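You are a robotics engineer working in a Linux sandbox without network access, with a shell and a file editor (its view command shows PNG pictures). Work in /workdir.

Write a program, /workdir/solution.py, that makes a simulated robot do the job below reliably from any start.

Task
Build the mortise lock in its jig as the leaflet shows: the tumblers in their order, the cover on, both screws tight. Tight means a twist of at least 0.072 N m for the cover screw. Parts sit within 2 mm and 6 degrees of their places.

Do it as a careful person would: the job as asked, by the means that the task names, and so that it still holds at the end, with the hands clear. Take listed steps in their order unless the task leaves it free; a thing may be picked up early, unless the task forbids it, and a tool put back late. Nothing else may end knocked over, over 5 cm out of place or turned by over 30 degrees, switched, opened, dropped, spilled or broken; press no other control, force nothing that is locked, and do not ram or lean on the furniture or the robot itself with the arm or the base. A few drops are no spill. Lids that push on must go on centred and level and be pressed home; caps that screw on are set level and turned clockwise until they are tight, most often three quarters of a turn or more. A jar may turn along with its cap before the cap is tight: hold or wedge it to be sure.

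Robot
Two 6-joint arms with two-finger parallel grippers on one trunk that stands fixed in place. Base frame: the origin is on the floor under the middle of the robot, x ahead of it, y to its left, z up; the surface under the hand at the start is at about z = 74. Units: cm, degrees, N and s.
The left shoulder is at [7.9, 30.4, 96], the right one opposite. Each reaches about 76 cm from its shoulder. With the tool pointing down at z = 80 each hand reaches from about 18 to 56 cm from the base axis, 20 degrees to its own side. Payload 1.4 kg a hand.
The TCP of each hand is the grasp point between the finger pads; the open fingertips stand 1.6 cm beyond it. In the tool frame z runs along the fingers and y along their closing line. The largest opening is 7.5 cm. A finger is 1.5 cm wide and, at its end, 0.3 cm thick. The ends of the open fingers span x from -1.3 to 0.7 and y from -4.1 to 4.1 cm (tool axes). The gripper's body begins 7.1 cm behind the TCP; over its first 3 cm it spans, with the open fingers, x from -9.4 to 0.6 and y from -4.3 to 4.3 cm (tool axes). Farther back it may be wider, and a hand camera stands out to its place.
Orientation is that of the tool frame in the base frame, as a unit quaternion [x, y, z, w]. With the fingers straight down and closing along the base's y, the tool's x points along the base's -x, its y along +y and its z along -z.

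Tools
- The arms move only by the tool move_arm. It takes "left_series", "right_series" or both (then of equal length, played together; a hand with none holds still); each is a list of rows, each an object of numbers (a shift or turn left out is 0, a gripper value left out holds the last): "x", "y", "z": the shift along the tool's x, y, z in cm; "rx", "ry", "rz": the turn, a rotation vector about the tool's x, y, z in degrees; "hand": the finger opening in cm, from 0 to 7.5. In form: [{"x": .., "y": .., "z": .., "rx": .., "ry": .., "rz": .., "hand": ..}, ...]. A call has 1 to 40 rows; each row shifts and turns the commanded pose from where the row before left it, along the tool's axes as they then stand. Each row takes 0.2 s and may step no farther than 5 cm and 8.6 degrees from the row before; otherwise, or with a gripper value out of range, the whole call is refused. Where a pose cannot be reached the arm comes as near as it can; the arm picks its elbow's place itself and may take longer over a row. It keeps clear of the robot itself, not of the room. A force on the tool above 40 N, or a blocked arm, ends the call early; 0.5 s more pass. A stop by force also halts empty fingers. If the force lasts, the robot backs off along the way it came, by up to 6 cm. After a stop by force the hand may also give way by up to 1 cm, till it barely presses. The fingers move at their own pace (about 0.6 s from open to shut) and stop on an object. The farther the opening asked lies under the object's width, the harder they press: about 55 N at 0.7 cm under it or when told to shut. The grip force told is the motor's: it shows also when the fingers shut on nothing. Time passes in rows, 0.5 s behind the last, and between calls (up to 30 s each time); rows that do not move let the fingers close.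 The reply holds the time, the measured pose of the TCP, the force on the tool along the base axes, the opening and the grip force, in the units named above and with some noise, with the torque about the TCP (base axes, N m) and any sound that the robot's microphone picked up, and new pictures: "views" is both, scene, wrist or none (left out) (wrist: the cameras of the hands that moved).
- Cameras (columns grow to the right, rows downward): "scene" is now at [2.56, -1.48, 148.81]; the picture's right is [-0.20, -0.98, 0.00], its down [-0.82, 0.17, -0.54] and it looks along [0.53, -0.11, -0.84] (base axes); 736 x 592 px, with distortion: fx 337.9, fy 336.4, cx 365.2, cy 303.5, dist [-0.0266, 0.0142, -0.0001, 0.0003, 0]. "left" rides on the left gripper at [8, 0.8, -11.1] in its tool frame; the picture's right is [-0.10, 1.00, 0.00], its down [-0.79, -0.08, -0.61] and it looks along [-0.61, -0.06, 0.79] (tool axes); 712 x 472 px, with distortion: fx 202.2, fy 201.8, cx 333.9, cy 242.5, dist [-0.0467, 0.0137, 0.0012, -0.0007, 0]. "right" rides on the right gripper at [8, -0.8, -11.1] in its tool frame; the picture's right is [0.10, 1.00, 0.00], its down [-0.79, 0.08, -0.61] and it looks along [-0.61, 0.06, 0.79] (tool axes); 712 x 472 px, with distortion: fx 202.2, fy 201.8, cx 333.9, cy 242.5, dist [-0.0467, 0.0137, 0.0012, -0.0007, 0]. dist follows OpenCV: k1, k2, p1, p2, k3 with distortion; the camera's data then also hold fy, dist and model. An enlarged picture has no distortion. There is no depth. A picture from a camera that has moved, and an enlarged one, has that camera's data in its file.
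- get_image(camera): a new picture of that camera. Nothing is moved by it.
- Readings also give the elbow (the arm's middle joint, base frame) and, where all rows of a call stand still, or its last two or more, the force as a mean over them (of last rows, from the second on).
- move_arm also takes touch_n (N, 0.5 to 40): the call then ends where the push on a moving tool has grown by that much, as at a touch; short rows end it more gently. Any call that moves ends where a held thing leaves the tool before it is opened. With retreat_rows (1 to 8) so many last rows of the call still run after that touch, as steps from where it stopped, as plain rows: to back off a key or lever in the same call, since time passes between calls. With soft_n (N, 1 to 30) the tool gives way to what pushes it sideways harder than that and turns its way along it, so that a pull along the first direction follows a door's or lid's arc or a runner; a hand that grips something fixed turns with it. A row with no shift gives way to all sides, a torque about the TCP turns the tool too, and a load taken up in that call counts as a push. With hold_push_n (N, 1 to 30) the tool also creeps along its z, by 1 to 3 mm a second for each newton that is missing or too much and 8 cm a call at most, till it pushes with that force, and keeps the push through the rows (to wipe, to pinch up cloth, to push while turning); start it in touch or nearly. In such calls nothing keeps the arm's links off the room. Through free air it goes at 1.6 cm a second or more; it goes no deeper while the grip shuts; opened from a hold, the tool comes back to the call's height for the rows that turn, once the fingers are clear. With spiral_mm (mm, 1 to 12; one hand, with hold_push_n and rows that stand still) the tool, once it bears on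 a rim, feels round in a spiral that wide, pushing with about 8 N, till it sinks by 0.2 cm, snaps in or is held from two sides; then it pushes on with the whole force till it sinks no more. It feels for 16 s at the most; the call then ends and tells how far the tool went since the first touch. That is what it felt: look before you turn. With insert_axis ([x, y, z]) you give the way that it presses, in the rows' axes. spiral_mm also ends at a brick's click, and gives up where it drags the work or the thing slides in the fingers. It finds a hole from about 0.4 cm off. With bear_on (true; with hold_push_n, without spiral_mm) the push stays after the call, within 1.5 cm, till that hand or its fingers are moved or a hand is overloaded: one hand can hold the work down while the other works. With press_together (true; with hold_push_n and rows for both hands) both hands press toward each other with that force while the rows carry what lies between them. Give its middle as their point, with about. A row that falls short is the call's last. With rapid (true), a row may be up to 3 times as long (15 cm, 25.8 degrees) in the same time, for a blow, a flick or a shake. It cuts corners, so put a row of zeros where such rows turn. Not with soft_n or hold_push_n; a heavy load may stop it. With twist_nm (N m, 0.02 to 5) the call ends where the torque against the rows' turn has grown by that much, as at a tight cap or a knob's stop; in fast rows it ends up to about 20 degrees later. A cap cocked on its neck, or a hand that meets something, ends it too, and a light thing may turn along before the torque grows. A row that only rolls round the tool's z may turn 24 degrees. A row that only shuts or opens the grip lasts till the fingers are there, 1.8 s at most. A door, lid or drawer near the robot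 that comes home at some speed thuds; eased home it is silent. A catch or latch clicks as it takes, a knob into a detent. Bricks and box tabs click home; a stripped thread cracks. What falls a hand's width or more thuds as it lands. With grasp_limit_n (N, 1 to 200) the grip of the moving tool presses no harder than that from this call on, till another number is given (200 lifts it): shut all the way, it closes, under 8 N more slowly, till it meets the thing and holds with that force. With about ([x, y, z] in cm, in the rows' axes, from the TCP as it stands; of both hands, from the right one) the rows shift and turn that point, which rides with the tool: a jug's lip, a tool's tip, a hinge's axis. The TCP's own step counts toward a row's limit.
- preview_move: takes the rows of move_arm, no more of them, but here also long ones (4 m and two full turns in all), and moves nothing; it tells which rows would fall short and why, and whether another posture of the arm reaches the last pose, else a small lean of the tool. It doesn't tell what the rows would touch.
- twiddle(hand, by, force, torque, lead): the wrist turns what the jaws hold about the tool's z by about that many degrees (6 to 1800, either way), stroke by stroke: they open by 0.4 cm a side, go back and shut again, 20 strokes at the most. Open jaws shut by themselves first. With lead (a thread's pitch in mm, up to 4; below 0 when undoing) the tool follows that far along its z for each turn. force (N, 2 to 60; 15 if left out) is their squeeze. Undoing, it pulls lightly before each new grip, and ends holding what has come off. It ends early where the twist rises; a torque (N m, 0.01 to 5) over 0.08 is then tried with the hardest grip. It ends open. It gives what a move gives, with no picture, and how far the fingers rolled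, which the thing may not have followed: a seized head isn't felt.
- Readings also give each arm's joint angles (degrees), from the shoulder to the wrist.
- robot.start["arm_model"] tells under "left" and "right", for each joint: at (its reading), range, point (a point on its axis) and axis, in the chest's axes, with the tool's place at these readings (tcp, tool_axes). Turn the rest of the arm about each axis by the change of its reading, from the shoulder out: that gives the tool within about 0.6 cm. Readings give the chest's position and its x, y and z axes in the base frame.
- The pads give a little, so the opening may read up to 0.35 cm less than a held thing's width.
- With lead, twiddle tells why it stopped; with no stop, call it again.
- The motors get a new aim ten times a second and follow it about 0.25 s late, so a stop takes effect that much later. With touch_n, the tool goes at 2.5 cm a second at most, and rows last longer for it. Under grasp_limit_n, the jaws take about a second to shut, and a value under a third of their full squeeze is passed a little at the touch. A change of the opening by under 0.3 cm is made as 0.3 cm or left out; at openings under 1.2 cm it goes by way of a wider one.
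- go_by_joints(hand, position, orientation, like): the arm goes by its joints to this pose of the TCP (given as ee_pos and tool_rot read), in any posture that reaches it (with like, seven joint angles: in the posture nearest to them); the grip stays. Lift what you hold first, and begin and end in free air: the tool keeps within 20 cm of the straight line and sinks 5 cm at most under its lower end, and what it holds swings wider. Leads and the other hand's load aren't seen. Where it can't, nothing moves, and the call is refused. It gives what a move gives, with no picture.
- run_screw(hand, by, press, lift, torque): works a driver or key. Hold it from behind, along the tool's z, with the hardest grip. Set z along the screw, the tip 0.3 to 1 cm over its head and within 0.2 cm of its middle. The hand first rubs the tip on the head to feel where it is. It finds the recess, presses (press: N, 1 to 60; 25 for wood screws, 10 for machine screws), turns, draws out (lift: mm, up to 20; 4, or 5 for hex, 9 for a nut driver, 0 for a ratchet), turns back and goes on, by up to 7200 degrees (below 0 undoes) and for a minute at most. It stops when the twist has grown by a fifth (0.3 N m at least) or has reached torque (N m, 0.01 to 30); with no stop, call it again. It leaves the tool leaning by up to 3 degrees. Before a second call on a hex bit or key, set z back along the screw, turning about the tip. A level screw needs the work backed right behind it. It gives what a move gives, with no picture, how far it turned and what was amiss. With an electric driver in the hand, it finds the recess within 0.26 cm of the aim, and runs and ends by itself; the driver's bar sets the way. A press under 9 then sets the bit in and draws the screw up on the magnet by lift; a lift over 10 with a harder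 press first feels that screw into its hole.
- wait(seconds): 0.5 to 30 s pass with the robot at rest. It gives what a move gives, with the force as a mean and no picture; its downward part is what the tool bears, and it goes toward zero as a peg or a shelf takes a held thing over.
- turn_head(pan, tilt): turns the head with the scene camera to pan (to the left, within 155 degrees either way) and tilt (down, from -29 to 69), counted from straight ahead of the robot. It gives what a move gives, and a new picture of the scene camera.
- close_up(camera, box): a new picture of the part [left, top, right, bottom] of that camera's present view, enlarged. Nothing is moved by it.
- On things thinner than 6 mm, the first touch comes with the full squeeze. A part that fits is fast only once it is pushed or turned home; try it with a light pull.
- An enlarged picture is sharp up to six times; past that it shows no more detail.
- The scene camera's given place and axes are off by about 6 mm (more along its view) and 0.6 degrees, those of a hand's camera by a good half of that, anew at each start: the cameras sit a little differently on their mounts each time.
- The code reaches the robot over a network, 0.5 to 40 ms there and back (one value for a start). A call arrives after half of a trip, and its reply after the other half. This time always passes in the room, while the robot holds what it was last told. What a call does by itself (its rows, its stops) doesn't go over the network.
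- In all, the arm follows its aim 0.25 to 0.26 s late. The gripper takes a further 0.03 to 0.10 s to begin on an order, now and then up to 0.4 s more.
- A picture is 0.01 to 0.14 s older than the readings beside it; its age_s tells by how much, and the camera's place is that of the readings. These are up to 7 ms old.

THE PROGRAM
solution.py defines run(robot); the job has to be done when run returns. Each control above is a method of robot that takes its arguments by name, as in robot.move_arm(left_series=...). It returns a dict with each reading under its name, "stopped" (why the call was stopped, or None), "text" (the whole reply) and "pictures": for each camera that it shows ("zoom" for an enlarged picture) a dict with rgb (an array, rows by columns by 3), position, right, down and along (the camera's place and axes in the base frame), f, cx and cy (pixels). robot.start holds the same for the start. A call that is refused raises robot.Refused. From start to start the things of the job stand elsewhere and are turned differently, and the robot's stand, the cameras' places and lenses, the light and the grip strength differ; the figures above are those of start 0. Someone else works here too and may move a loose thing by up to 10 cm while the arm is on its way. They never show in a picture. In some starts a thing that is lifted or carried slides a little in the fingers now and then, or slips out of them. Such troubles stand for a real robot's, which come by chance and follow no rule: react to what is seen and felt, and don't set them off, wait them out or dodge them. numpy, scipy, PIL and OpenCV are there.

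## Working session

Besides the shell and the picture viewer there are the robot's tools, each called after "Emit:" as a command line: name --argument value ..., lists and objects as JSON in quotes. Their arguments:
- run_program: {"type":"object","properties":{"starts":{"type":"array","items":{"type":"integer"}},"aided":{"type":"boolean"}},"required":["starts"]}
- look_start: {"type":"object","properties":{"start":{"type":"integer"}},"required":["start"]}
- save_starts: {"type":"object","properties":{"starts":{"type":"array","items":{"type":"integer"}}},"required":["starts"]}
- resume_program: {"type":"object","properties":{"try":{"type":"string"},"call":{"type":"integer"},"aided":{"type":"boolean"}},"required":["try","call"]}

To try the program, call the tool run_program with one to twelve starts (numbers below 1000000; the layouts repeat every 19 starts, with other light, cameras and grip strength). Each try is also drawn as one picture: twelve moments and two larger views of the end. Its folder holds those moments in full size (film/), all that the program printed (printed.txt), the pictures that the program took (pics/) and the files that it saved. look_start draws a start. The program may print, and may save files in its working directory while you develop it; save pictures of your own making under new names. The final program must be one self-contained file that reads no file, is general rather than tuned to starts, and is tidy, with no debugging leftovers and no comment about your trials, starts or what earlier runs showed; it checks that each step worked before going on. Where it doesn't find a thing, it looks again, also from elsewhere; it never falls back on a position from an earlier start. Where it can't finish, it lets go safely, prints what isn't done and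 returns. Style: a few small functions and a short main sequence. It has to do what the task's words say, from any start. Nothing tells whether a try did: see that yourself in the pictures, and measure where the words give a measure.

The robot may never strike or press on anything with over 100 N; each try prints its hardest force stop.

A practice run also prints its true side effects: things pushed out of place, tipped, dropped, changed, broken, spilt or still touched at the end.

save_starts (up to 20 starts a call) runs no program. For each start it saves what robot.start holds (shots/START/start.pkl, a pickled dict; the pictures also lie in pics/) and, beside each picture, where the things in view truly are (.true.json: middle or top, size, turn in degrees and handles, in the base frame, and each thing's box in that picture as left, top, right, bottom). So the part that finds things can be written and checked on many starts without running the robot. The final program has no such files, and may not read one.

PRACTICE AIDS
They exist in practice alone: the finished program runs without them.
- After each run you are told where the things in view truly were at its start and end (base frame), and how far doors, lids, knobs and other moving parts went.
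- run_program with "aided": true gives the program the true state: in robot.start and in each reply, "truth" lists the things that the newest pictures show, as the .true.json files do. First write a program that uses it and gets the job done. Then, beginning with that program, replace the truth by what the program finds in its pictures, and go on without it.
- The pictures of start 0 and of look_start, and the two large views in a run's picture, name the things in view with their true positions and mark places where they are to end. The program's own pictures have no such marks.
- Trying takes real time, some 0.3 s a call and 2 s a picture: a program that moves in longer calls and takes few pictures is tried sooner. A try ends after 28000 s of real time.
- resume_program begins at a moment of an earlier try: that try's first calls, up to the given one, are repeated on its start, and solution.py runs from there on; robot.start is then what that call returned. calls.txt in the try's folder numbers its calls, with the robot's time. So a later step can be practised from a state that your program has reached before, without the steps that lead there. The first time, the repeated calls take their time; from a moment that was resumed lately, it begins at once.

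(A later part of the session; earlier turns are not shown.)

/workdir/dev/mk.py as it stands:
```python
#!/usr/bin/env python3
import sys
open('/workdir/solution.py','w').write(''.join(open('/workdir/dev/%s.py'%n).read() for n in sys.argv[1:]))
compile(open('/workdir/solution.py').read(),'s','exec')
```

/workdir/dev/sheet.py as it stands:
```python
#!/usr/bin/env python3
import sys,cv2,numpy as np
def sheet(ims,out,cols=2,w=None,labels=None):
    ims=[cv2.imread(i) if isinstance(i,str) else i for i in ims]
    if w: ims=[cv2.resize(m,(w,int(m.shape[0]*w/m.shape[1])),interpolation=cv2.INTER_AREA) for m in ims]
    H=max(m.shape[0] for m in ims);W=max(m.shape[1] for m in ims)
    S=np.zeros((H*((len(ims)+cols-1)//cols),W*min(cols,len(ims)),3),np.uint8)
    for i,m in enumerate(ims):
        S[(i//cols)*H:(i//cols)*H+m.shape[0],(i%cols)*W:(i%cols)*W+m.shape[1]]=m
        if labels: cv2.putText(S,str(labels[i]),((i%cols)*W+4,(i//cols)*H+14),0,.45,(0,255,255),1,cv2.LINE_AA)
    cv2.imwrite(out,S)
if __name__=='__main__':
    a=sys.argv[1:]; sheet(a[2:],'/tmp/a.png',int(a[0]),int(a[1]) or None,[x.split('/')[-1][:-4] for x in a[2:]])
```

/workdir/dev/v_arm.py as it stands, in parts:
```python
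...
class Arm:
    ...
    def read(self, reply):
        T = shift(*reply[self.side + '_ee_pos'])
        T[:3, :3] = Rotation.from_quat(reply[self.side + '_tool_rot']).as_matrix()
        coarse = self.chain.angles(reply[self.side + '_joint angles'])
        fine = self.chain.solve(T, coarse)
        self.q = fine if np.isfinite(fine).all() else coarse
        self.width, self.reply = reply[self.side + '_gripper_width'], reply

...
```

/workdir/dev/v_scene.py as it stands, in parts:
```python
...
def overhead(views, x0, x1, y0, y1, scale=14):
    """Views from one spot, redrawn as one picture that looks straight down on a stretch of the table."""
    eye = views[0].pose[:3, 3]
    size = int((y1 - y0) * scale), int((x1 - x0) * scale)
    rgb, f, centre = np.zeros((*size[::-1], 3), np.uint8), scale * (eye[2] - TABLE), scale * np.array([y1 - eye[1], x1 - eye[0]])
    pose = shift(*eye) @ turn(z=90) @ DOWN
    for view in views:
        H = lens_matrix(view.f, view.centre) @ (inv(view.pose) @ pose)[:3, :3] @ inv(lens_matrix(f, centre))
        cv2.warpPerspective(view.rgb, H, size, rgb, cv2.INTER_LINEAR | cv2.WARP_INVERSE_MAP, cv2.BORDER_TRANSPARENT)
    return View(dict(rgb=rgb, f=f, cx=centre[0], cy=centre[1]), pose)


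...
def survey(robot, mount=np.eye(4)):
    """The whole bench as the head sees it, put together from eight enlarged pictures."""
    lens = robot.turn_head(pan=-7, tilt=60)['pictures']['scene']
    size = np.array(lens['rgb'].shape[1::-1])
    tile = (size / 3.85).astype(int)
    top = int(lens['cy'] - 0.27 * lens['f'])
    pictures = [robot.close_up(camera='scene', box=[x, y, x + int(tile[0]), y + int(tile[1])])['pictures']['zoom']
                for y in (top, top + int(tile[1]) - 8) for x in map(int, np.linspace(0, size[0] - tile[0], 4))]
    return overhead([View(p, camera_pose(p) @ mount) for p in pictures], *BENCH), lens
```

View /workdir/runs/014_start20/p_top.png

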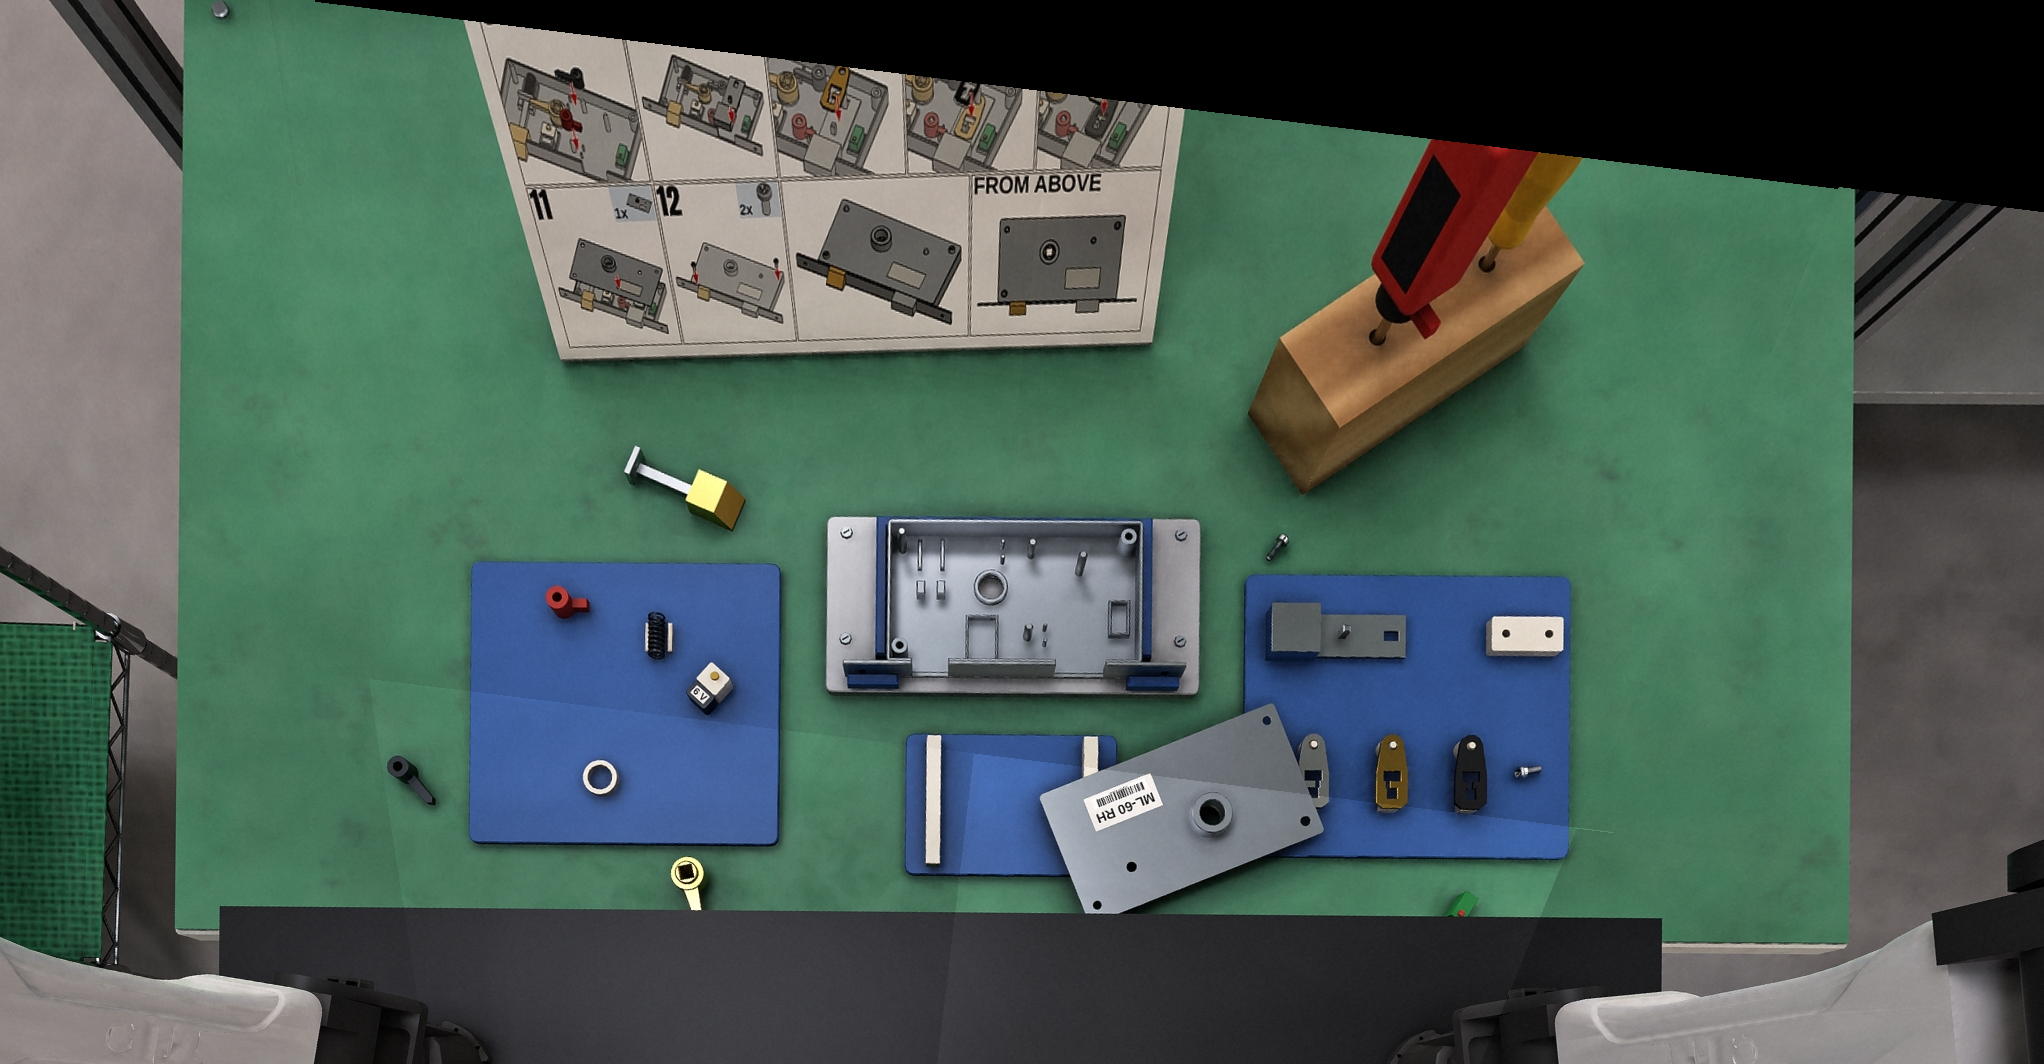

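```bash
cd /workdir/dev; python3 - <<'E'
s=open('v_scene.py').read()
s=s.replace("""        cv2.warpPerspective(view.rgb, H, size, rgb, cv2.INTER_LINEAR | cv2.WARP_INVERSE_MAP, cv2.BORDER_TRANSPARENT)
""","""        layer = cv2.warpPerspective(cv2.cvtColor(view.rgb, cv2.COLOR_RGB2RGBA), H, size, flags=cv2.INTER_LINEAR | cv2.WARP_INVERSE_MAP)
        inside, layer = layer[..., 3] == 255, layer[..., :3]
        shared = inside & rgb.any(2)
        rgb[inside] = (layer[inside] * (rgb[shared].sum() + 1.0) / (layer[shared].sum() + 1.0)).clip(0, 255)
""")
s=s.replace("for y in (top, top + int(tile[1]) - 8) for x in map(int, np.linspace(0, size[0] - tile[0], 4))]","for y in (top, top + int(tile[1]) - 8) for x in map(int, np.linspace(0, size[0] - tile[0], 4)[[1, 2, 0, 3]])]")
s=s.replace("0.27 * lens['f']","0.33 * lens['f']")
open('v_scene.py','w').write(s)
E
python3 mk.py v_geom v_case v_parts v_chain v_arm v_scene x_log x14
```

```text
(no output)
```

Emit:
run_program --starts '[21,22,23,24,25,26,27,28,29,30,31,32]'

```text
start 21: the program ran to its end; ended at 12 s after 11 calls; force stops 0; side effects: none; picture: runs/015_start21/film.png
truly, at the start (base frame, cm): latch bolt middle [60.7, 17.6, 75.2], turned 1.0 degrees; bolt spring middle [55.0, 22.2, 75.1], turned -83.0 degrees; spindle follower middle [44.4, 5.1, 75.1], turned 41.0 degrees; return rocker middle [53.9, 30.4, 75.2], turned -171.0 degrees; throw cam middle [34.1, 26.3, 74.7], turned -21.0 degrees; clutch motor middle [35.6, 19.4, 74.7], turned 64.0 degrees; deadbolt middle [56.3, -27.8, 75.2], turned 42.0 degrees; brass tumbler middle [45.8, -33.5, 75.4], turned -86.0 degrees; black tumbler middle [46.2, -39.0, 75.4], turned -86.0 degrees; steel tumbler middle [45.4, -28.0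, 75.4], turned -86.0 degrees; bolt switch middle [36.5, -42.2, 74.7], turned 22.0 degrees; mortise cover middle [39.0, -9.9, 76.2], turned 99.0 degrees; cover screw middle [58.2, -37.3, 74.9], turned 115.0 degrees; cover plate rest middle [39.1, -8.6, 74.7], turned -88.0 degrees; latch parts board middle [50.3, 24.0, 74.5], turned -83.0 degrees; mortise case middle [55.4, -5.0, 76.0], turned -90.0 degrees
truly, at the end (base frame, cm): latch bolt middle [60.7, 17.6, 75.2], turned 1.0 degrees; bolt spring middle [55.0, 22.2, 75.1], turned -83.0 degrees; spindle follower middle [44.4, 5.1, 75.1], turned 41.0 degrees; return rocker middle [53.9, 30.4, 75.2], turned -171.0 degrees; throw cam middle [34.1, 26.3, 74.7], turned -21.0 degrees; clutch motor middle [35.6, 19.4, 74.7], turned 64.0 degrees; deadbolt middle [56.3, -27.8, 75.2], turned 42.0 degrees; brass tumbler middle [45.8, -33.5, 75.4], turned -86.0 degrees; black tumbler middle [46.2, -39.0, 75.4], turned -86.0 degrees; steel tumbler middle [45.4, -28.0, 75.4], turned -86.0 degrees; bolt switch middle [36.5, -42.2, 74.7], turned 22.0 degrees; mortise cover middle [39.0, -9.9, 76.2], turned 99.0 degrees; cover screw middle [58.2, -37.3, 74.9], turned 115.0 degrees

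start 22: the program ran to its end; ended at 10 s after 11 calls; force stops 0; side effects: none; picture: runs/015_start22/film.png
truly, at the start (base frame, cm): latch bolt middle [35.6, 38.1, 74.8], turned -95.0 degrees; bolt spring middle [45.3, 19.8, 75.1], turned -89.0 degrees; spindle follower middle [42.4, 28.4, 75.6], turned -12.0 degrees; return rocker middle [42.6, 9.4, 74.6], turned -7.0 degrees; throw cam middle [37.5, 6.0, 74.7], turned 109.0 degrees; clutch motor middle [47.9, 38.1, 74.7], turned 1.0 degrees; deadbolt middle [47.4, -24.5, 75.2], turned 46.0 degrees; brass tumbler middle [35.7, -31.5, 75.4], turned -90.0 degrees; black tumbler middle [35.7, -37.0, 75.4], turned -90.0 degrees; steel tumbler middle [35.7, -26.0, 75.4], turned -90.0 degrees; bolt switch middle [43.9, -51.3, 74.7], turned -45.0 degrees; mortise cover middle [33.2, -12.6, 76.1], turned 65.0 degrees; cover screw middle [29.7, -28.4, 74.6], turned 134.0 degrees; cover screw middle [36.6, -50.7, 74.3], turned -23.0 degrees; bolt parts board middle [40.0, -33.0, 74.8], turned -90.0 degrees; cover plate rest middle [36.4, -5.6, 74.7], turned -105.0 degrees
truly, at the end (base frame, cm): latch bolt middle [35.6, 38.1, 74.8], turned -95.0 degrees; bolt spring middle [45.3, 19.8, 75.1], turned -89.0 degrees; spindle follower middle [42.4, 28.4, 75.6], turned -12.0 degrees; return rocker middle [42.6, 9.4, 74.6], turned -7.0 degrees; throw cam middle [37.5, 6.0, 74.7], turned 109.0 degrees; clutch motor middle [47.9, 38.1, 74.7], turned 1.0 degrees; deadbolt middle [47.4, -24.5, 75.2], turned 46.0 degrees; brass tumbler middle [35.7, -31.5, 75.4], turned -90.0 degrees; black tumbler middle [35.7, -37.0, 75.4], turned -90.0 degrees; steel tumbler middle [35.7, -26.0, 75.4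], turned -90.0 degrees; bolt switch middle [43.9, -51.3, 74.7], turned -45.0 degrees; mortise cover middle [33.2, -12.6, 76.1], turned 65.0 degrees; cover screw middle [29.7, -28.4, 74.6], turned 134.0 degrees; cover screw middle [36.6, -50.7, 74.3], turned -23.0 degrees

start 23: the program ran to its end; ended at 10 s after 11 calls; force stops 0; side effects: none; picture: runs/015_start23/film.png
truly, at the start (base frame, cm): latch bolt middle [37.1, 40.4, 74.8], turned 39.0 degrees; bolt spring middle [48.0, 20.1, 75.1], turned -90.0 degrees; spindle follower middle [65.9, 6.4, 75.1], turned 168.0 degrees; return rocker middle [34.8, -17.8, 74.7], turned 54.0 degrees; throw cam middle [49.4, 23.6, 75.2], turned 164.0 degrees; clutch motor middle [40.6, -15.7, 74.7], turned 140.0 degrees; deadbolt middle [53.7, -31.3, 75.2], turned 1.0 degrees; brass tumbler middle [40.9, -34.2, 75.4], turned -89.0 degrees; black tumbler middle [41.0, -39.7, 75.4], turned -89.0 degrees; steel tumbler middle [40.8, -28.7, 75.4], turned -89.0 degrees; bolt switch middle [32.1, -32.0, 74.7], turned -131.0 degrees; mortise cover middle [35.3, 0.5, 76.2], turned -94.0 degrees; cover screw middle [38.2, -25.3, 74.9], turned -108.0 degrees; cover screw middle [28.4, -19.5, 74.3], turned -172.0 degrees; latch parts board middle [43.5, 22.5, 74.5], turned -90.0 degrees; bolt parts board middle [45.3, -35.6, 74.8], turned -89.0 degrees
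truly, at the end (base frame, cm): latch bolt middle [37.1, 40.4, 74.8], turned 39.0 degrees; bolt spring middle [48.0, 20.1, 75.1], turned -90.0 degrees; spindle follower middle [65.9, 6.4, 75.1], turned 168.0 degrees; return rocker middle [34.8, -17.8, 74.7], turned 54.0 degrees; throw cam middle [49.4, 23.6, 75.2], turned 164.0 degrees; clutch motor middle [40.6, -15.7, 74.7], turned 140.0 degrees; deadbolt middle [53.7, -31.3, 75.2], turned 1.0 degrees; brass tumbler middle [40.9, -34.2, 75.4], turned -89.0 degrees; black tumbler middle [41.0, -39.7, 75.4], turned -89.0 degrees; steel tumbler middle [40.8, -28.7, 75.4], turned -89.0 degrees; bolt switch middle [32.1, -32.0, 74.7], turned -131.0 degrees; mortise cover middle [35.3, 0.5, 76.2], turned -94.0 degrees; cover screw middle [38.2, -25.3, 74.9], turned -108.0 degrees; cover screw middle [28.4, -19.5, 74.3], turned -172.0 degrees

start 24: the program ran to its end; ended at 12 s after 11 calls; force stops 0; side effects: none; picture: runs/015_start24/film.png
truly, at the start (base frame, cm): latch bolt middle [58.3, 9.7, 74.8], turned -19.0 degrees; bolt spring middle [48.0, 15.1, 75.1], turned -90.0 degrees; spindle follower middle [58.2, 31.0, 75.1], turned 50.0 degrees; return rocker middle [54.4, 20.6, 75.1], turned 155.0 degrees; throw cam middle [36.5, 9.1, 75.2], turned -71.0 degrees; clutch motor middle [31.4, 6.1, 74.7], turned -39.0 degrees; deadbolt middle [34.5, -43.3, 75.1], turned -4.0 degrees; brass tumbler middle [41.0, -37.0, 75.4], turned -91.0 degrees; black tumbler middle [40.9, -42.5, 75.4], turned -91.0 degrees; steel tumbler middle [41.1, -31.5, 75.4], turned -91.0 degrees; bolt switch middle [47.0, -57.5, 74.7], turned -104.0 degrees; mortise cover middle [36.9, -9.1, 76.2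], turned 89.0 degrees; cover screw middle [35.0, -32.5, 74.6], turned 141.0 degrees; cover screw middle [60.6, -21.7, 74.3], turned -110.0 degrees; cover plate rest middle [37.3, -6.1, 74.7], turned -92.0 degrees; mortise case middle [50.3, -10.0, 76.0], turned -90.0 degrees
truly, at the end (base frame, cm): latch bolt middle [58.3, 9.7, 74.8], turned -19.0 degrees; bolt spring middle [48.0, 15.1, 75.1], turned -90.0 degrees; spindle follower middle [58.2, 31.0, 75.1], turned 50.0 degrees; return rocker middle [54.4, 20.6, 75.1], turned 155.0 degrees; throw cam middle [36.5, 9.1, 75.2], turned -71.0 degrees; clutch motor middle [31.4, 6.1, 74.7], turned -39.0 degrees; deadbolt middle [34.5, -43.3, 75.1], turned -4.0 degrees; brass tumbler middle [41.0, -37.0, 75.4], turned -91.0 degrees; black tumbler middle [40.9, -42.5, 75.4], turned -91.0 degrees; steel tumbler middle [41.1, -31.5, 75.4], turned -91.0 degrees; bolt switch middle [47.0, -57.5, 74.7], turned -104.0 degrees; mortise cover middle [36.9, -9.1, 76.2], turned 89.0 degrees; cover screw middle [35.0, -32.5, 74.6], turned 141.0 degrees

start 25: the program ran to its end; ended at 11 s after 11 calls; force stops 0; side effects: none; picture: runs/015_start25/film.png
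truly, at the start (base frame, cm): latch bolt middle [31.9, 52.4, 74.8], turned -171.0 degrees; bolt spring middle [43.0, 30.1, 75.1], turned -90.0 degrees; spindle follower middle [41.8, 25.5, 75.6], turned -52.0 degrees; return rocker middle [52.5, 32.4, 74.7], turned 14.0 degrees; throw cam middle [26.5, 19.1, 74.7], turned -50.0 degrees; clutch motor middle [45.5, 35.7, 75.2], turned 31.0 degrees; deadbolt middle [48.4, -21.0, 75.2], turned 1.0 degrees; brass tumbler middle [35.4, -27.6, 75.4], turned -82.0 degrees; black tumbler middle [36.1, -33.0, 75.4], turned -82.0 degrees; steel tumbler middle [34.6, -22.1, 75.4], turned -82.0 degrees; bolt switch middle [33.2, -41.6, 75.0], turned 37.0 degrees; mortise cover middle [29.1, 2.0, 76.2], turned -87.0 degrees; cover screw middle [48.9, -39.3, 74.6], turned -132.0 degrees; cover screw middle [43.0, -25.8, 74.8], turned 23.0 degrees; cover plate rest middle [29.1, 2.0, 74.7], turned -87.0 degrees; mortise case middle [45.3, 5.0, 76.0], turned -90.0 degrees
truly, at the end (base frame, cm): latch bolt middle [31.9, 52.4, 74.8], turned -171.0 degrees; bolt spring middle [43.0, 30.1, 75.1], turned -90.0 degrees; spindle follower middle [41.8, 25.5, 75.6], turned -52.0 degrees; return rocker middle [52.5, 32.4, 74.7], turned 14.0 degrees; throw cam middle [26.5, 19.1, 74.7], turned -50.0 degrees; clutch motor middle [45.5, 35.7, 75.2], turned 31.0 degrees; deadbolt middle [48.4, -21.0, 75.2], turned 1.0 degrees; brass tumbler middle [35.4, -27.6, 75.4], turned -82.0 degrees; black tumbler middle [36.1, -33.0, 75.4], turned -82.0 degrees; steel tumbler middle [34.6, -22.1, 75.4], turned -82.0 degrees; bolt switch middle [33.2, -41.6, 75.0], turned 37.0 degrees; mortise cover middle [29.1, 2.0, 76.2], turned -87.0 degrees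; cover screw middle [48.9, -39.3, 74.6], turned -132.0 degrees; cover screw middle [43.0, -25.8, 74.8], turned 23.0 degrees

start 26: the program ran to its end; ended at 10 s after 11 calls; force stops 0; side effects: none; picture: runs/015_start26/film.png
truly, at the start (base frame, cm): latch bolt middle [61.3, 26.9, 74.8], turned 165.0 degrees; bolt spring middle [48.0, 20.1, 75.1], turned -90.0 degrees; spindle follower middle [31.9, 24.1, 75.1], turned 69.0 degrees; return rocker middle [39.2, 42.2, 74.7], turned -121.0 degrees; throw cam middle [54.4, 38.9, 74.7], turned -45.0 degrees; clutch motor middle [30.0, 9.3, 74.7], turned 163.0 degrees; deadbolt middle [52.7, -27.0, 75.2], turned -170.0 degrees; brass tumbler middle [38.7, -31.5, 75.4], turned -90.0 degrees; black tumbler middle [38.7, -37.0, 75.4], turned -90.0 degrees; steel tumbler middle [38.7, -26.0, 75.4], turned -90.0 degrees; bolt switch middle [38.7, -48.6, 74.7], turned 166.0 degrees; mortise cover middle [36.9, -6.0, 76.2], turned 88.0 degrees; cover screw middle [48.4, -49.3, 74.3], turned 88.0 degrees; cover screw middle [51.5, -48.3, 74.3], turned -146.0 degrees; bolt parts board middle [43.0, -33.0, 74.8], turned -90.0 degrees; cover plate rest middle [36.7, -3.3, 74.7], turned -88.0 degrees
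truly, at the end (base frame, cm): latch bolt middle [61.3, 26.9, 74.8], turned 165.0 degrees; bolt spring middle [48.0, 20.1, 75.1], turned -90.0 degrees; spindle follower middle [31.9, 24.1, 75.1], turned 69.0 degrees; return rocker middle [39.2, 42.2, 74.7], turned -121.0 degrees; throw cam middle [54.4, 38.9, 74.7], turned -45.0 degrees; clutch motor middle [30.0, 9.3, 74.7], turned 163.0 degrees; deadbolt middle [52.7, -27.0, 75.2], turned -170.0 degrees; brass tumbler middle [38.7, -31.5, 75.4], turned -90.0 degrees; black tumbler middle [38.7, -37.0, 75.4], turned -90.0 degrees; steel tumbler middle [38.7, -26.0, 75.4], turned -90.0 degrees; bolt switch middle [38.7, -48.6, 74.7], turned 166.0 degrees; mortise cover middle [36.9, -6.0, 76.2], turned 88.0 degrees; cover screw middle [48.4, -49.3, 74.3], turned 88.0 degrees; cover screw middle [51.5, -48.3, 74.3], turned -146.0 degrees

start 27: the program ran to its end; ended at 12 s after 11 calls; force stops 0; side effects: none; picture: runs/015_start27/film.png
truly, at the start (base frame, cm): latch bolt middle [45.6, 18.3, 75.2], turned 78.0 degrees; bolt spring middle [43.0, 10.1, 75.1], turned -90.0 degrees; spindle follower middle [29.3, 28.1, 75.1], turned 61.0 degrees; return rocker middle [30.2, -1.0, 74.7], turned -160.0 degrees; throw cam middle [50.3, 8.0, 74.7], turned -117.0 degrees; clutch motor middle [33.2, 6.7, 75.2], turned -12.0 degrees; deadbolt middle [44.4, -46.0, 75.2], turned 96.0 degrees; brass tumbler middle [34.0, -42.8, 75.4], turned -89.0 degrees; black tumbler middle [34.1, -48.3, 75.4], turned -89.0 degrees; steel tumbler middle [33.9, -37.3, 75.4], turned -89.0 degrees; bolt switch middle [48.5, -59.0, 74.7], turned -52.0 degrees; mortise cover middle [26.1, -23.2, 75.7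], turned -91.0 degrees; cover screw middle [24.5, -41.7, 74.3], turned -163.0 degrees; cover screw middle [44.9, -66.4, 74.3], turned 73.0 degrees; cover plate rest middle [30.2, -12.7, 74.7], turned -94.0 degrees; latch parts board middle [38.5, 12.5, 74.5], turned -90.0 degrees
truly, at the end (base frame, cm): latch bolt middle [45.6, 18.3, 75.2], turned 78.0 degrees; bolt spring middle [43.0, 10.1, 75.1], turned -90.0 degrees; spindle follower middle [29.3, 28.1, 75.1], turned 61.0 degrees; return rocker middle [30.2, -1.0, 74.7], turned -160.0 degrees; throw cam middle [50.3, 8.0, 74.7], turned -117.0 degrees; clutch motor middle [33.2, 6.7, 75.2], turned -12.0 degrees; deadbolt middle [44.4, -46.0, 75.2], turned 96.0 degrees; brass tumbler middle [34.0, -42.8, 75.4], turned -89.0 degrees; black tumbler middle [34.1, -48.3, 75.4], turned -89.0 degrees; steel tumbler middle [33.9, -37.3, 75.4], turned -89.0 degrees; bolt switch middle [48.5, -59.0, 74.7], turned -52.0 degrees; mortise cover middle [26.1, -23.2, 75.7], turned -91.0 degrees; cover screw middle [24.5, -41.7, 74.3], turned -163.0 degrees; cover screw middle [44.9, -66.4, 74.3], turned 73.0 degrees; bolt parts board middle [38.3, -44.2, 74.8], turned -89.0 degrees

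start 28: the program ran to its end; ended at 12 s after 11 calls; force stops 0; side effects: none; picture: runs/015_start28/film.png
truly, at the start (base frame, cm): latch bolt middle [59.2, 32.0, 75.1], turned -99.0 degrees; bolt spring middle [55.2, 18.2, 75.1], turned -106.0 degrees; spindle follower middle [43.7, 16.7, 75.6], turned 128.0 degrees; return rocker middle [35.2, 32.0, 74.7], turned -117.0 degrees; throw cam middle [35.2, 26.8, 74.7], turned -109.0 degrees; clutch motor middle [42.5, 44.3, 74.7], turned 160.0 degrees; deadbolt middle [53.1, -52.0, 74.8], turned 95.0 degrees; black tumbler middle [38.7, -37.0, 75.4], turned -90.0 degrees; bolt switch middle [52.7, -35.9, 75.2], turned 6.0 degrees; mortise cover middle [36.6, -27.1, 76.3], turned -98.0 degrees; cover screw middle [28.5, -38.5, 74.3], turned -171.0 degrees; cover plate rest middle [36.5, -5.0, 74.7], turned -90.0 degrees; mortise case middle [50.4, -5.0, 76.0], turned -90.0 degrees; bolt parts board middle [43.0, -33.0, 74.8], turned -90.0 degrees; latch parts board middle [51.5, 21.7, 74.5], turned -106.0 degrees
truly, at the end (base frame, cm): latch bolt middle [59.2, 32.0, 75.1], turned -99.0 degrees; bolt spring middle [55.2, 18.2, 75.1], turned -106.0 degrees; spindle follower middle [43.7, 16.7, 75.6], turned 128.0 degrees; return rocker middle [35.2, 32.0, 74.7], turned -117.0 degrees; throw cam middle [35.2, 26.8, 74.7], turned -109.0 degrees; clutch motor middle [42.5, 44.3, 74.7], turned 160.0 degrees; deadbolt middle [53.1, -52.0, 74.8], turned 95.0 degrees; black tumbler middle [38.7, -37.0, 75.4], turned -90.0 degrees; bolt switch middle [52.7, -35.9, 75.2], turned 6.0 degrees; mortise cover middle [36.6, -27.1, 76.3], turned -98.0 degrees; cover screw middle [28.5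, -38.5, 74.3], turned -171.0 degrees; cover screw middle [44.4, -57.8, 74.3], turned -119.0 degrees

start 29: the program ran to its end; ended at 10 s after 11 calls; force stops 0; side effects: none; picture: runs/015_start29/film.png
truly, at the start (base frame, cm): latch bolt middle [50.2, 38.4, 75.0], turned 105.0 degrees; bolt spring middle [50.3, 22.9, 75.1], turned -99.0 degrees; spindle follower middle [38.2, 9.2, 75.1], turned 25.0 degrees; return rocker middle [37.1, 26.7, 75.2], turned -166.0 degrees; throw cam middle [63.9, 26.9, 74.7], turned -13.0 degrees; clutch motor middle [56.1, 19.0, 75.0], turned 118.0 degrees; deadbolt middle [37.2, -47.8, 75.1], turned -99.0 degrees; brass tumbler middle [44.4, -34.5, 75.4], turned -103.0 degrees; black tumbler middle [43.1, -39.9, 75.4], turned -103.0 degrees; steel tumbler middle [45.7, -29.2, 75.4], turned -103.0 degrees; bolt switch middle [32.8, -41.1, 74.7], turned 174.0 degrees; mortise cover middle [40.5, -10.3, 76.0], turned -73.0 degrees; cover screw middle [58.3, -38.1, 74.7], turned 2.0 degrees; latch parts board middle [46.2, 26.0, 74.5], turned -99.0 degrees; bolt parts board middle [48.3, -37.0, 74.8], turned -103.0 degrees
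truly, at the end (base frame, cm): latch bolt middle [50.2, 38.4, 75.0], turned 105.0 degrees; bolt spring middle [50.3, 22.9, 75.1], turned -99.0 degrees; spindle follower middle [38.2, 9.2, 75.1], turned 25.0 degrees; return rocker middle [37.1, 26.7, 75.2], turned -166.0 degrees; throw cam middle [63.9, 26.9, 74.7], turned -13.0 degrees; clutch motor middle [56.1, 19.0, 75.0], turned 118.0 degrees; deadbolt middle [37.2, -47.8, 75.1], turned -99.0 degrees; brass tumbler middle [44.4, -34.5, 75.4], turned -103.0 degrees; black tumbler middle [43.1, -39.9, 75.4], turned -103.0 degrees; steel tumbler middle [45.7, -29.2, 75.4], turned -103.0 degrees; bolt switch middle [32.8, -41.1, 74.7], turned 174.0 degrees; mortise cover middle [40.5, -10.3, 76.0], turned -73.0 degrees; cover screw middle [58.3, -38.1, 74.7], turned 2.0 degrees; cover screw middle [47.1, -44.1, 74.8], turned -51.0 degrees

start 30: the program ran to its end; ended at 10 s after 11 calls; force stops 0; side effects: none; picture: runs/015_start30/film.png
truly, at the start (base frame, cm): latch bolt middle [42.5, 51.5, 74.8], turned 70.0 degrees; bolt spring middle [47.0, 27.7, 75.1], turned -88.0 degrees; spindle follower middle [56.8, 33.5, 75.1], turned -38.0 degrees; return rocker middle [53.0, 25.2, 75.2], turned 142.0 degrees; throw cam middle [29.6, 32.8, 74.7], turned 82.0 degrees; clutch motor middle [44.3, 44.3, 74.7], turned 75.0 degrees; deadbolt middle [46.7, -15.4, 75.2], turned -75.0 degrees; brass tumbler middle [38.1, -23.7, 75.4], turned -85.0 degrees; black tumbler middle [38.6, -29.2, 75.4], turned -85.0 degrees; steel tumbler middle [37.6, -18.2, 75.4], turned -85.0 degrees; bolt switch middle [37.4, -40.4, 74.7], turned 146.0 degrees; mortise cover middle [34.7, 7.1, 76.2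], turned 74.0 degrees; cover screw middle [28.1, -10.0, 74.3], turned 141.0 degrees; latch parts board middle [42.4, 30.0, 74.5], turned -88.0 degrees; bolt parts board middle [42.5, -24.8, 74.8], turned -85.0 degrees; cross screwdriver middle [64.7, -30.2, 84.1], turned -74.0 degrees
truly, at the end (base frame, cm): latch bolt middle [42.5, 51.5, 74.8], turned 70.0 degrees; bolt spring middle [47.0, 27.7, 75.1], turned -88.0 degrees; spindle follower middle [56.8, 33.5, 75.1], turned -38.0 degrees; return rocker middle [53.0, 25.2, 75.2], turned 142.0 degrees; throw cam middle [29.6, 32.8, 74.7], turned 82.0 degrees; clutch motor middle [44.3, 44.3, 74.7], turned 75.0 degrees; deadbolt middle [46.7, -15.4, 75.2], turned -75.0 degrees; brass tumbler middle [38.1, -23.7, 75.4], turned -85.0 degrees; black tumbler middle [38.6, -29.2, 75.4], turned -85.0 degrees; steel tumbler middle [37.6, -18.2, 75.4], turned -85.0 degrees; bolt switch middle [37.4, -40.4, 74.7], turned 146.0 degrees; mortise cover middle [34.7, 7.1, 76.2], turned 74.0 degrees; cover screw middle [66.0, -39.6, 74.3], turned -9.0 degrees; cover screw middle [28.1, -10.0, 74.3], turned 141.0 degrees

start 31: the program ran to its end; ended at 10 s after 11 calls; force stops 0; side effects: none; picture: runs/015_start31/film.png
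truly, at the start (base frame, cm): latch bolt middle [32.8, 10.2, 75.1], turned -133.0 degrees; bolt spring middle [48.3, 16.0, 75.1], turned -91.0 degrees; spindle follower middle [65.8, -0.4, 75.1], turned -33.0 degrees; return rocker middle [50.3, 21.1, 75.2], turned -143.0 degrees; throw cam middle [60.4, 34.8, 74.7], turned 116.0 degrees; clutch motor middle [54.6, 26.1, 75.0], turned 100.0 degrees; deadbolt middle [50.4, -28.5, 75.2], turned 115.0 degrees; brass tumbler middle [38.7, -36.5, 75.4], turned -90.0 degrees; black tumbler middle [38.7, -42.0, 75.4], turned -90.0 degrees; steel tumbler middle [38.7, -31.0, 75.4], turned -90.0 degrees; bolt switch middle [29.3, -33.0, 74.7], turned -110.0 degrees; mortise cover middle [36.8, -17.7, 76.0], turned 98.0 degrees; cover screw middle [47.6, -36.2, 74.8], turned 93.0 degrees; cover screw middle [34.7, -52.1, 74.4], turned -148.0 degrees; cover plate rest middle [36.3, -9.5, 74.7], turned -81.0 degrees; bolt parts board middle [43.0, -38.0, 74.8], turned -90.0 degrees
truly, at the end (base frame, cm): latch bolt middle [32.8, 10.2, 75.1], turned -133.0 degrees; bolt spring middle [48.3, 16.0, 75.1], turned -91.0 degrees; spindle follower middle [65.8, -0.4, 75.1], turned -33.0 degrees; return rocker middle [50.3, 21.1, 75.2], turned -143.0 degrees; throw cam middle [60.4, 34.8, 74.7], turned 116.0 degrees; clutch motor middle [54.6, 26.1, 75.0], turned 100.0 degrees; deadbolt middle [50.4, -28.5, 75.2], turned 115.0 degrees; brass tumbler middle [38.7, -36.5, 75.4], turned -90.0 degrees; black tumbler middle [38.7, -42.0, 75.4], turned -90.0 degrees; steel tumbler middle [38.7, -31.0, 75.4], turned -90.0 degrees; bolt switch middle [29.3, -33.0, 74.7], turned -110.0 degrees; mortise cover middle [36.8, -17.7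, 76.0], turned 98.0 degrees; cover screw middle [47.6, -36.2, 74.8], turned 93.0 degrees; cover screw middle [34.7, -52.1, 74.4], turned -148.0 degrees

start 32: the program ran to its end; ended at 10 s after 11 calls; force stops 0; side effects: none; picture: runs/015_start32/film.png
truly, at the start (base frame, cm): latch bolt middle [58.6, 17.1, 75.1], turned -104.0 degrees; bolt spring middle [50.3, 18.6, 75.1], turned -84.0 degrees; spindle follower middle [37.0, 19.5, 75.6], turned 150.0 degrees; return rocker middle [46.5, 30.4, 75.2], turned -129.0 degrees; throw cam middle [63.4, 29.0, 74.7], turned 19.0 degrees; clutch motor middle [46.4, 23.9, 75.2], turned -177.0 degrees; deadbolt middle [53.7, -34.9, 75.2], turned -117.0 degrees; brass tumbler middle [43.4, -37.1, 75.4], turned -95.0 degrees; black tumbler middle [42.9, -42.6, 75.4], turned -95.0 degrees; steel tumbler middle [43.9, -31.6, 75.4], turned -95.0 degrees; bolt switch middle [41.2, -58.0, 74.7], turned -94.0 degrees; mortise cover middle [39.8, -7.0, 76.2], turned -85.0 degrees; cover screw middle [41.8, -19.3, 74.3], turned -12.0 degrees; bolt parts board middle [47.6, -39.0, 74.8], turned -95.0 degrees; latch parts board middle [45.6, 20.6, 74.5], turned -84.0 degrees
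truly, at the end (base frame, cm): latch bolt middle [58.6, 17.1, 75.1], turned -104.0 degrees; bolt spring middle [50.3, 18.6, 75.1], turned -84.0 degrees; spindle follower middle [37.0, 19.5, 75.6], turned 150.0 degrees; return rocker middle [46.5, 30.4, 75.2], turned -129.0 degrees; throw cam middle [63.4, 29.0, 74.7], turned 19.0 degrees; clutch motor middle [46.4, 23.9, 75.2], turned -177.0 degrees; deadbolt middle [53.7, -34.9, 75.2], turned -117.0 degrees; brass tumbler middle [43.4, -37.1, 75.4], turned -95.0 degrees; black tumbler middle [42.9, -42.6, 75.4], turned -95.0 degrees; steel tumbler middle [43.9, -31.6, 75.4], turned -95.0 degrees; bolt switch middle [41.2, -58.0, 74.7], turned -94.0 degrees; mortise cover middle [39.8, -7.0, 76.2], turned -85.0 degrees; cover screw middle [41.8, -19.3, 74.3], turned -12.0 degrees; cover screw middle [48.6, -43.9, 74.9], turned 4.0 degrees
```

```bash
cd /workdir/dev; python3 sheet.py 2 960 ../runs/015_start2[1-8]/p_top.png
```

```text
(no output)
```

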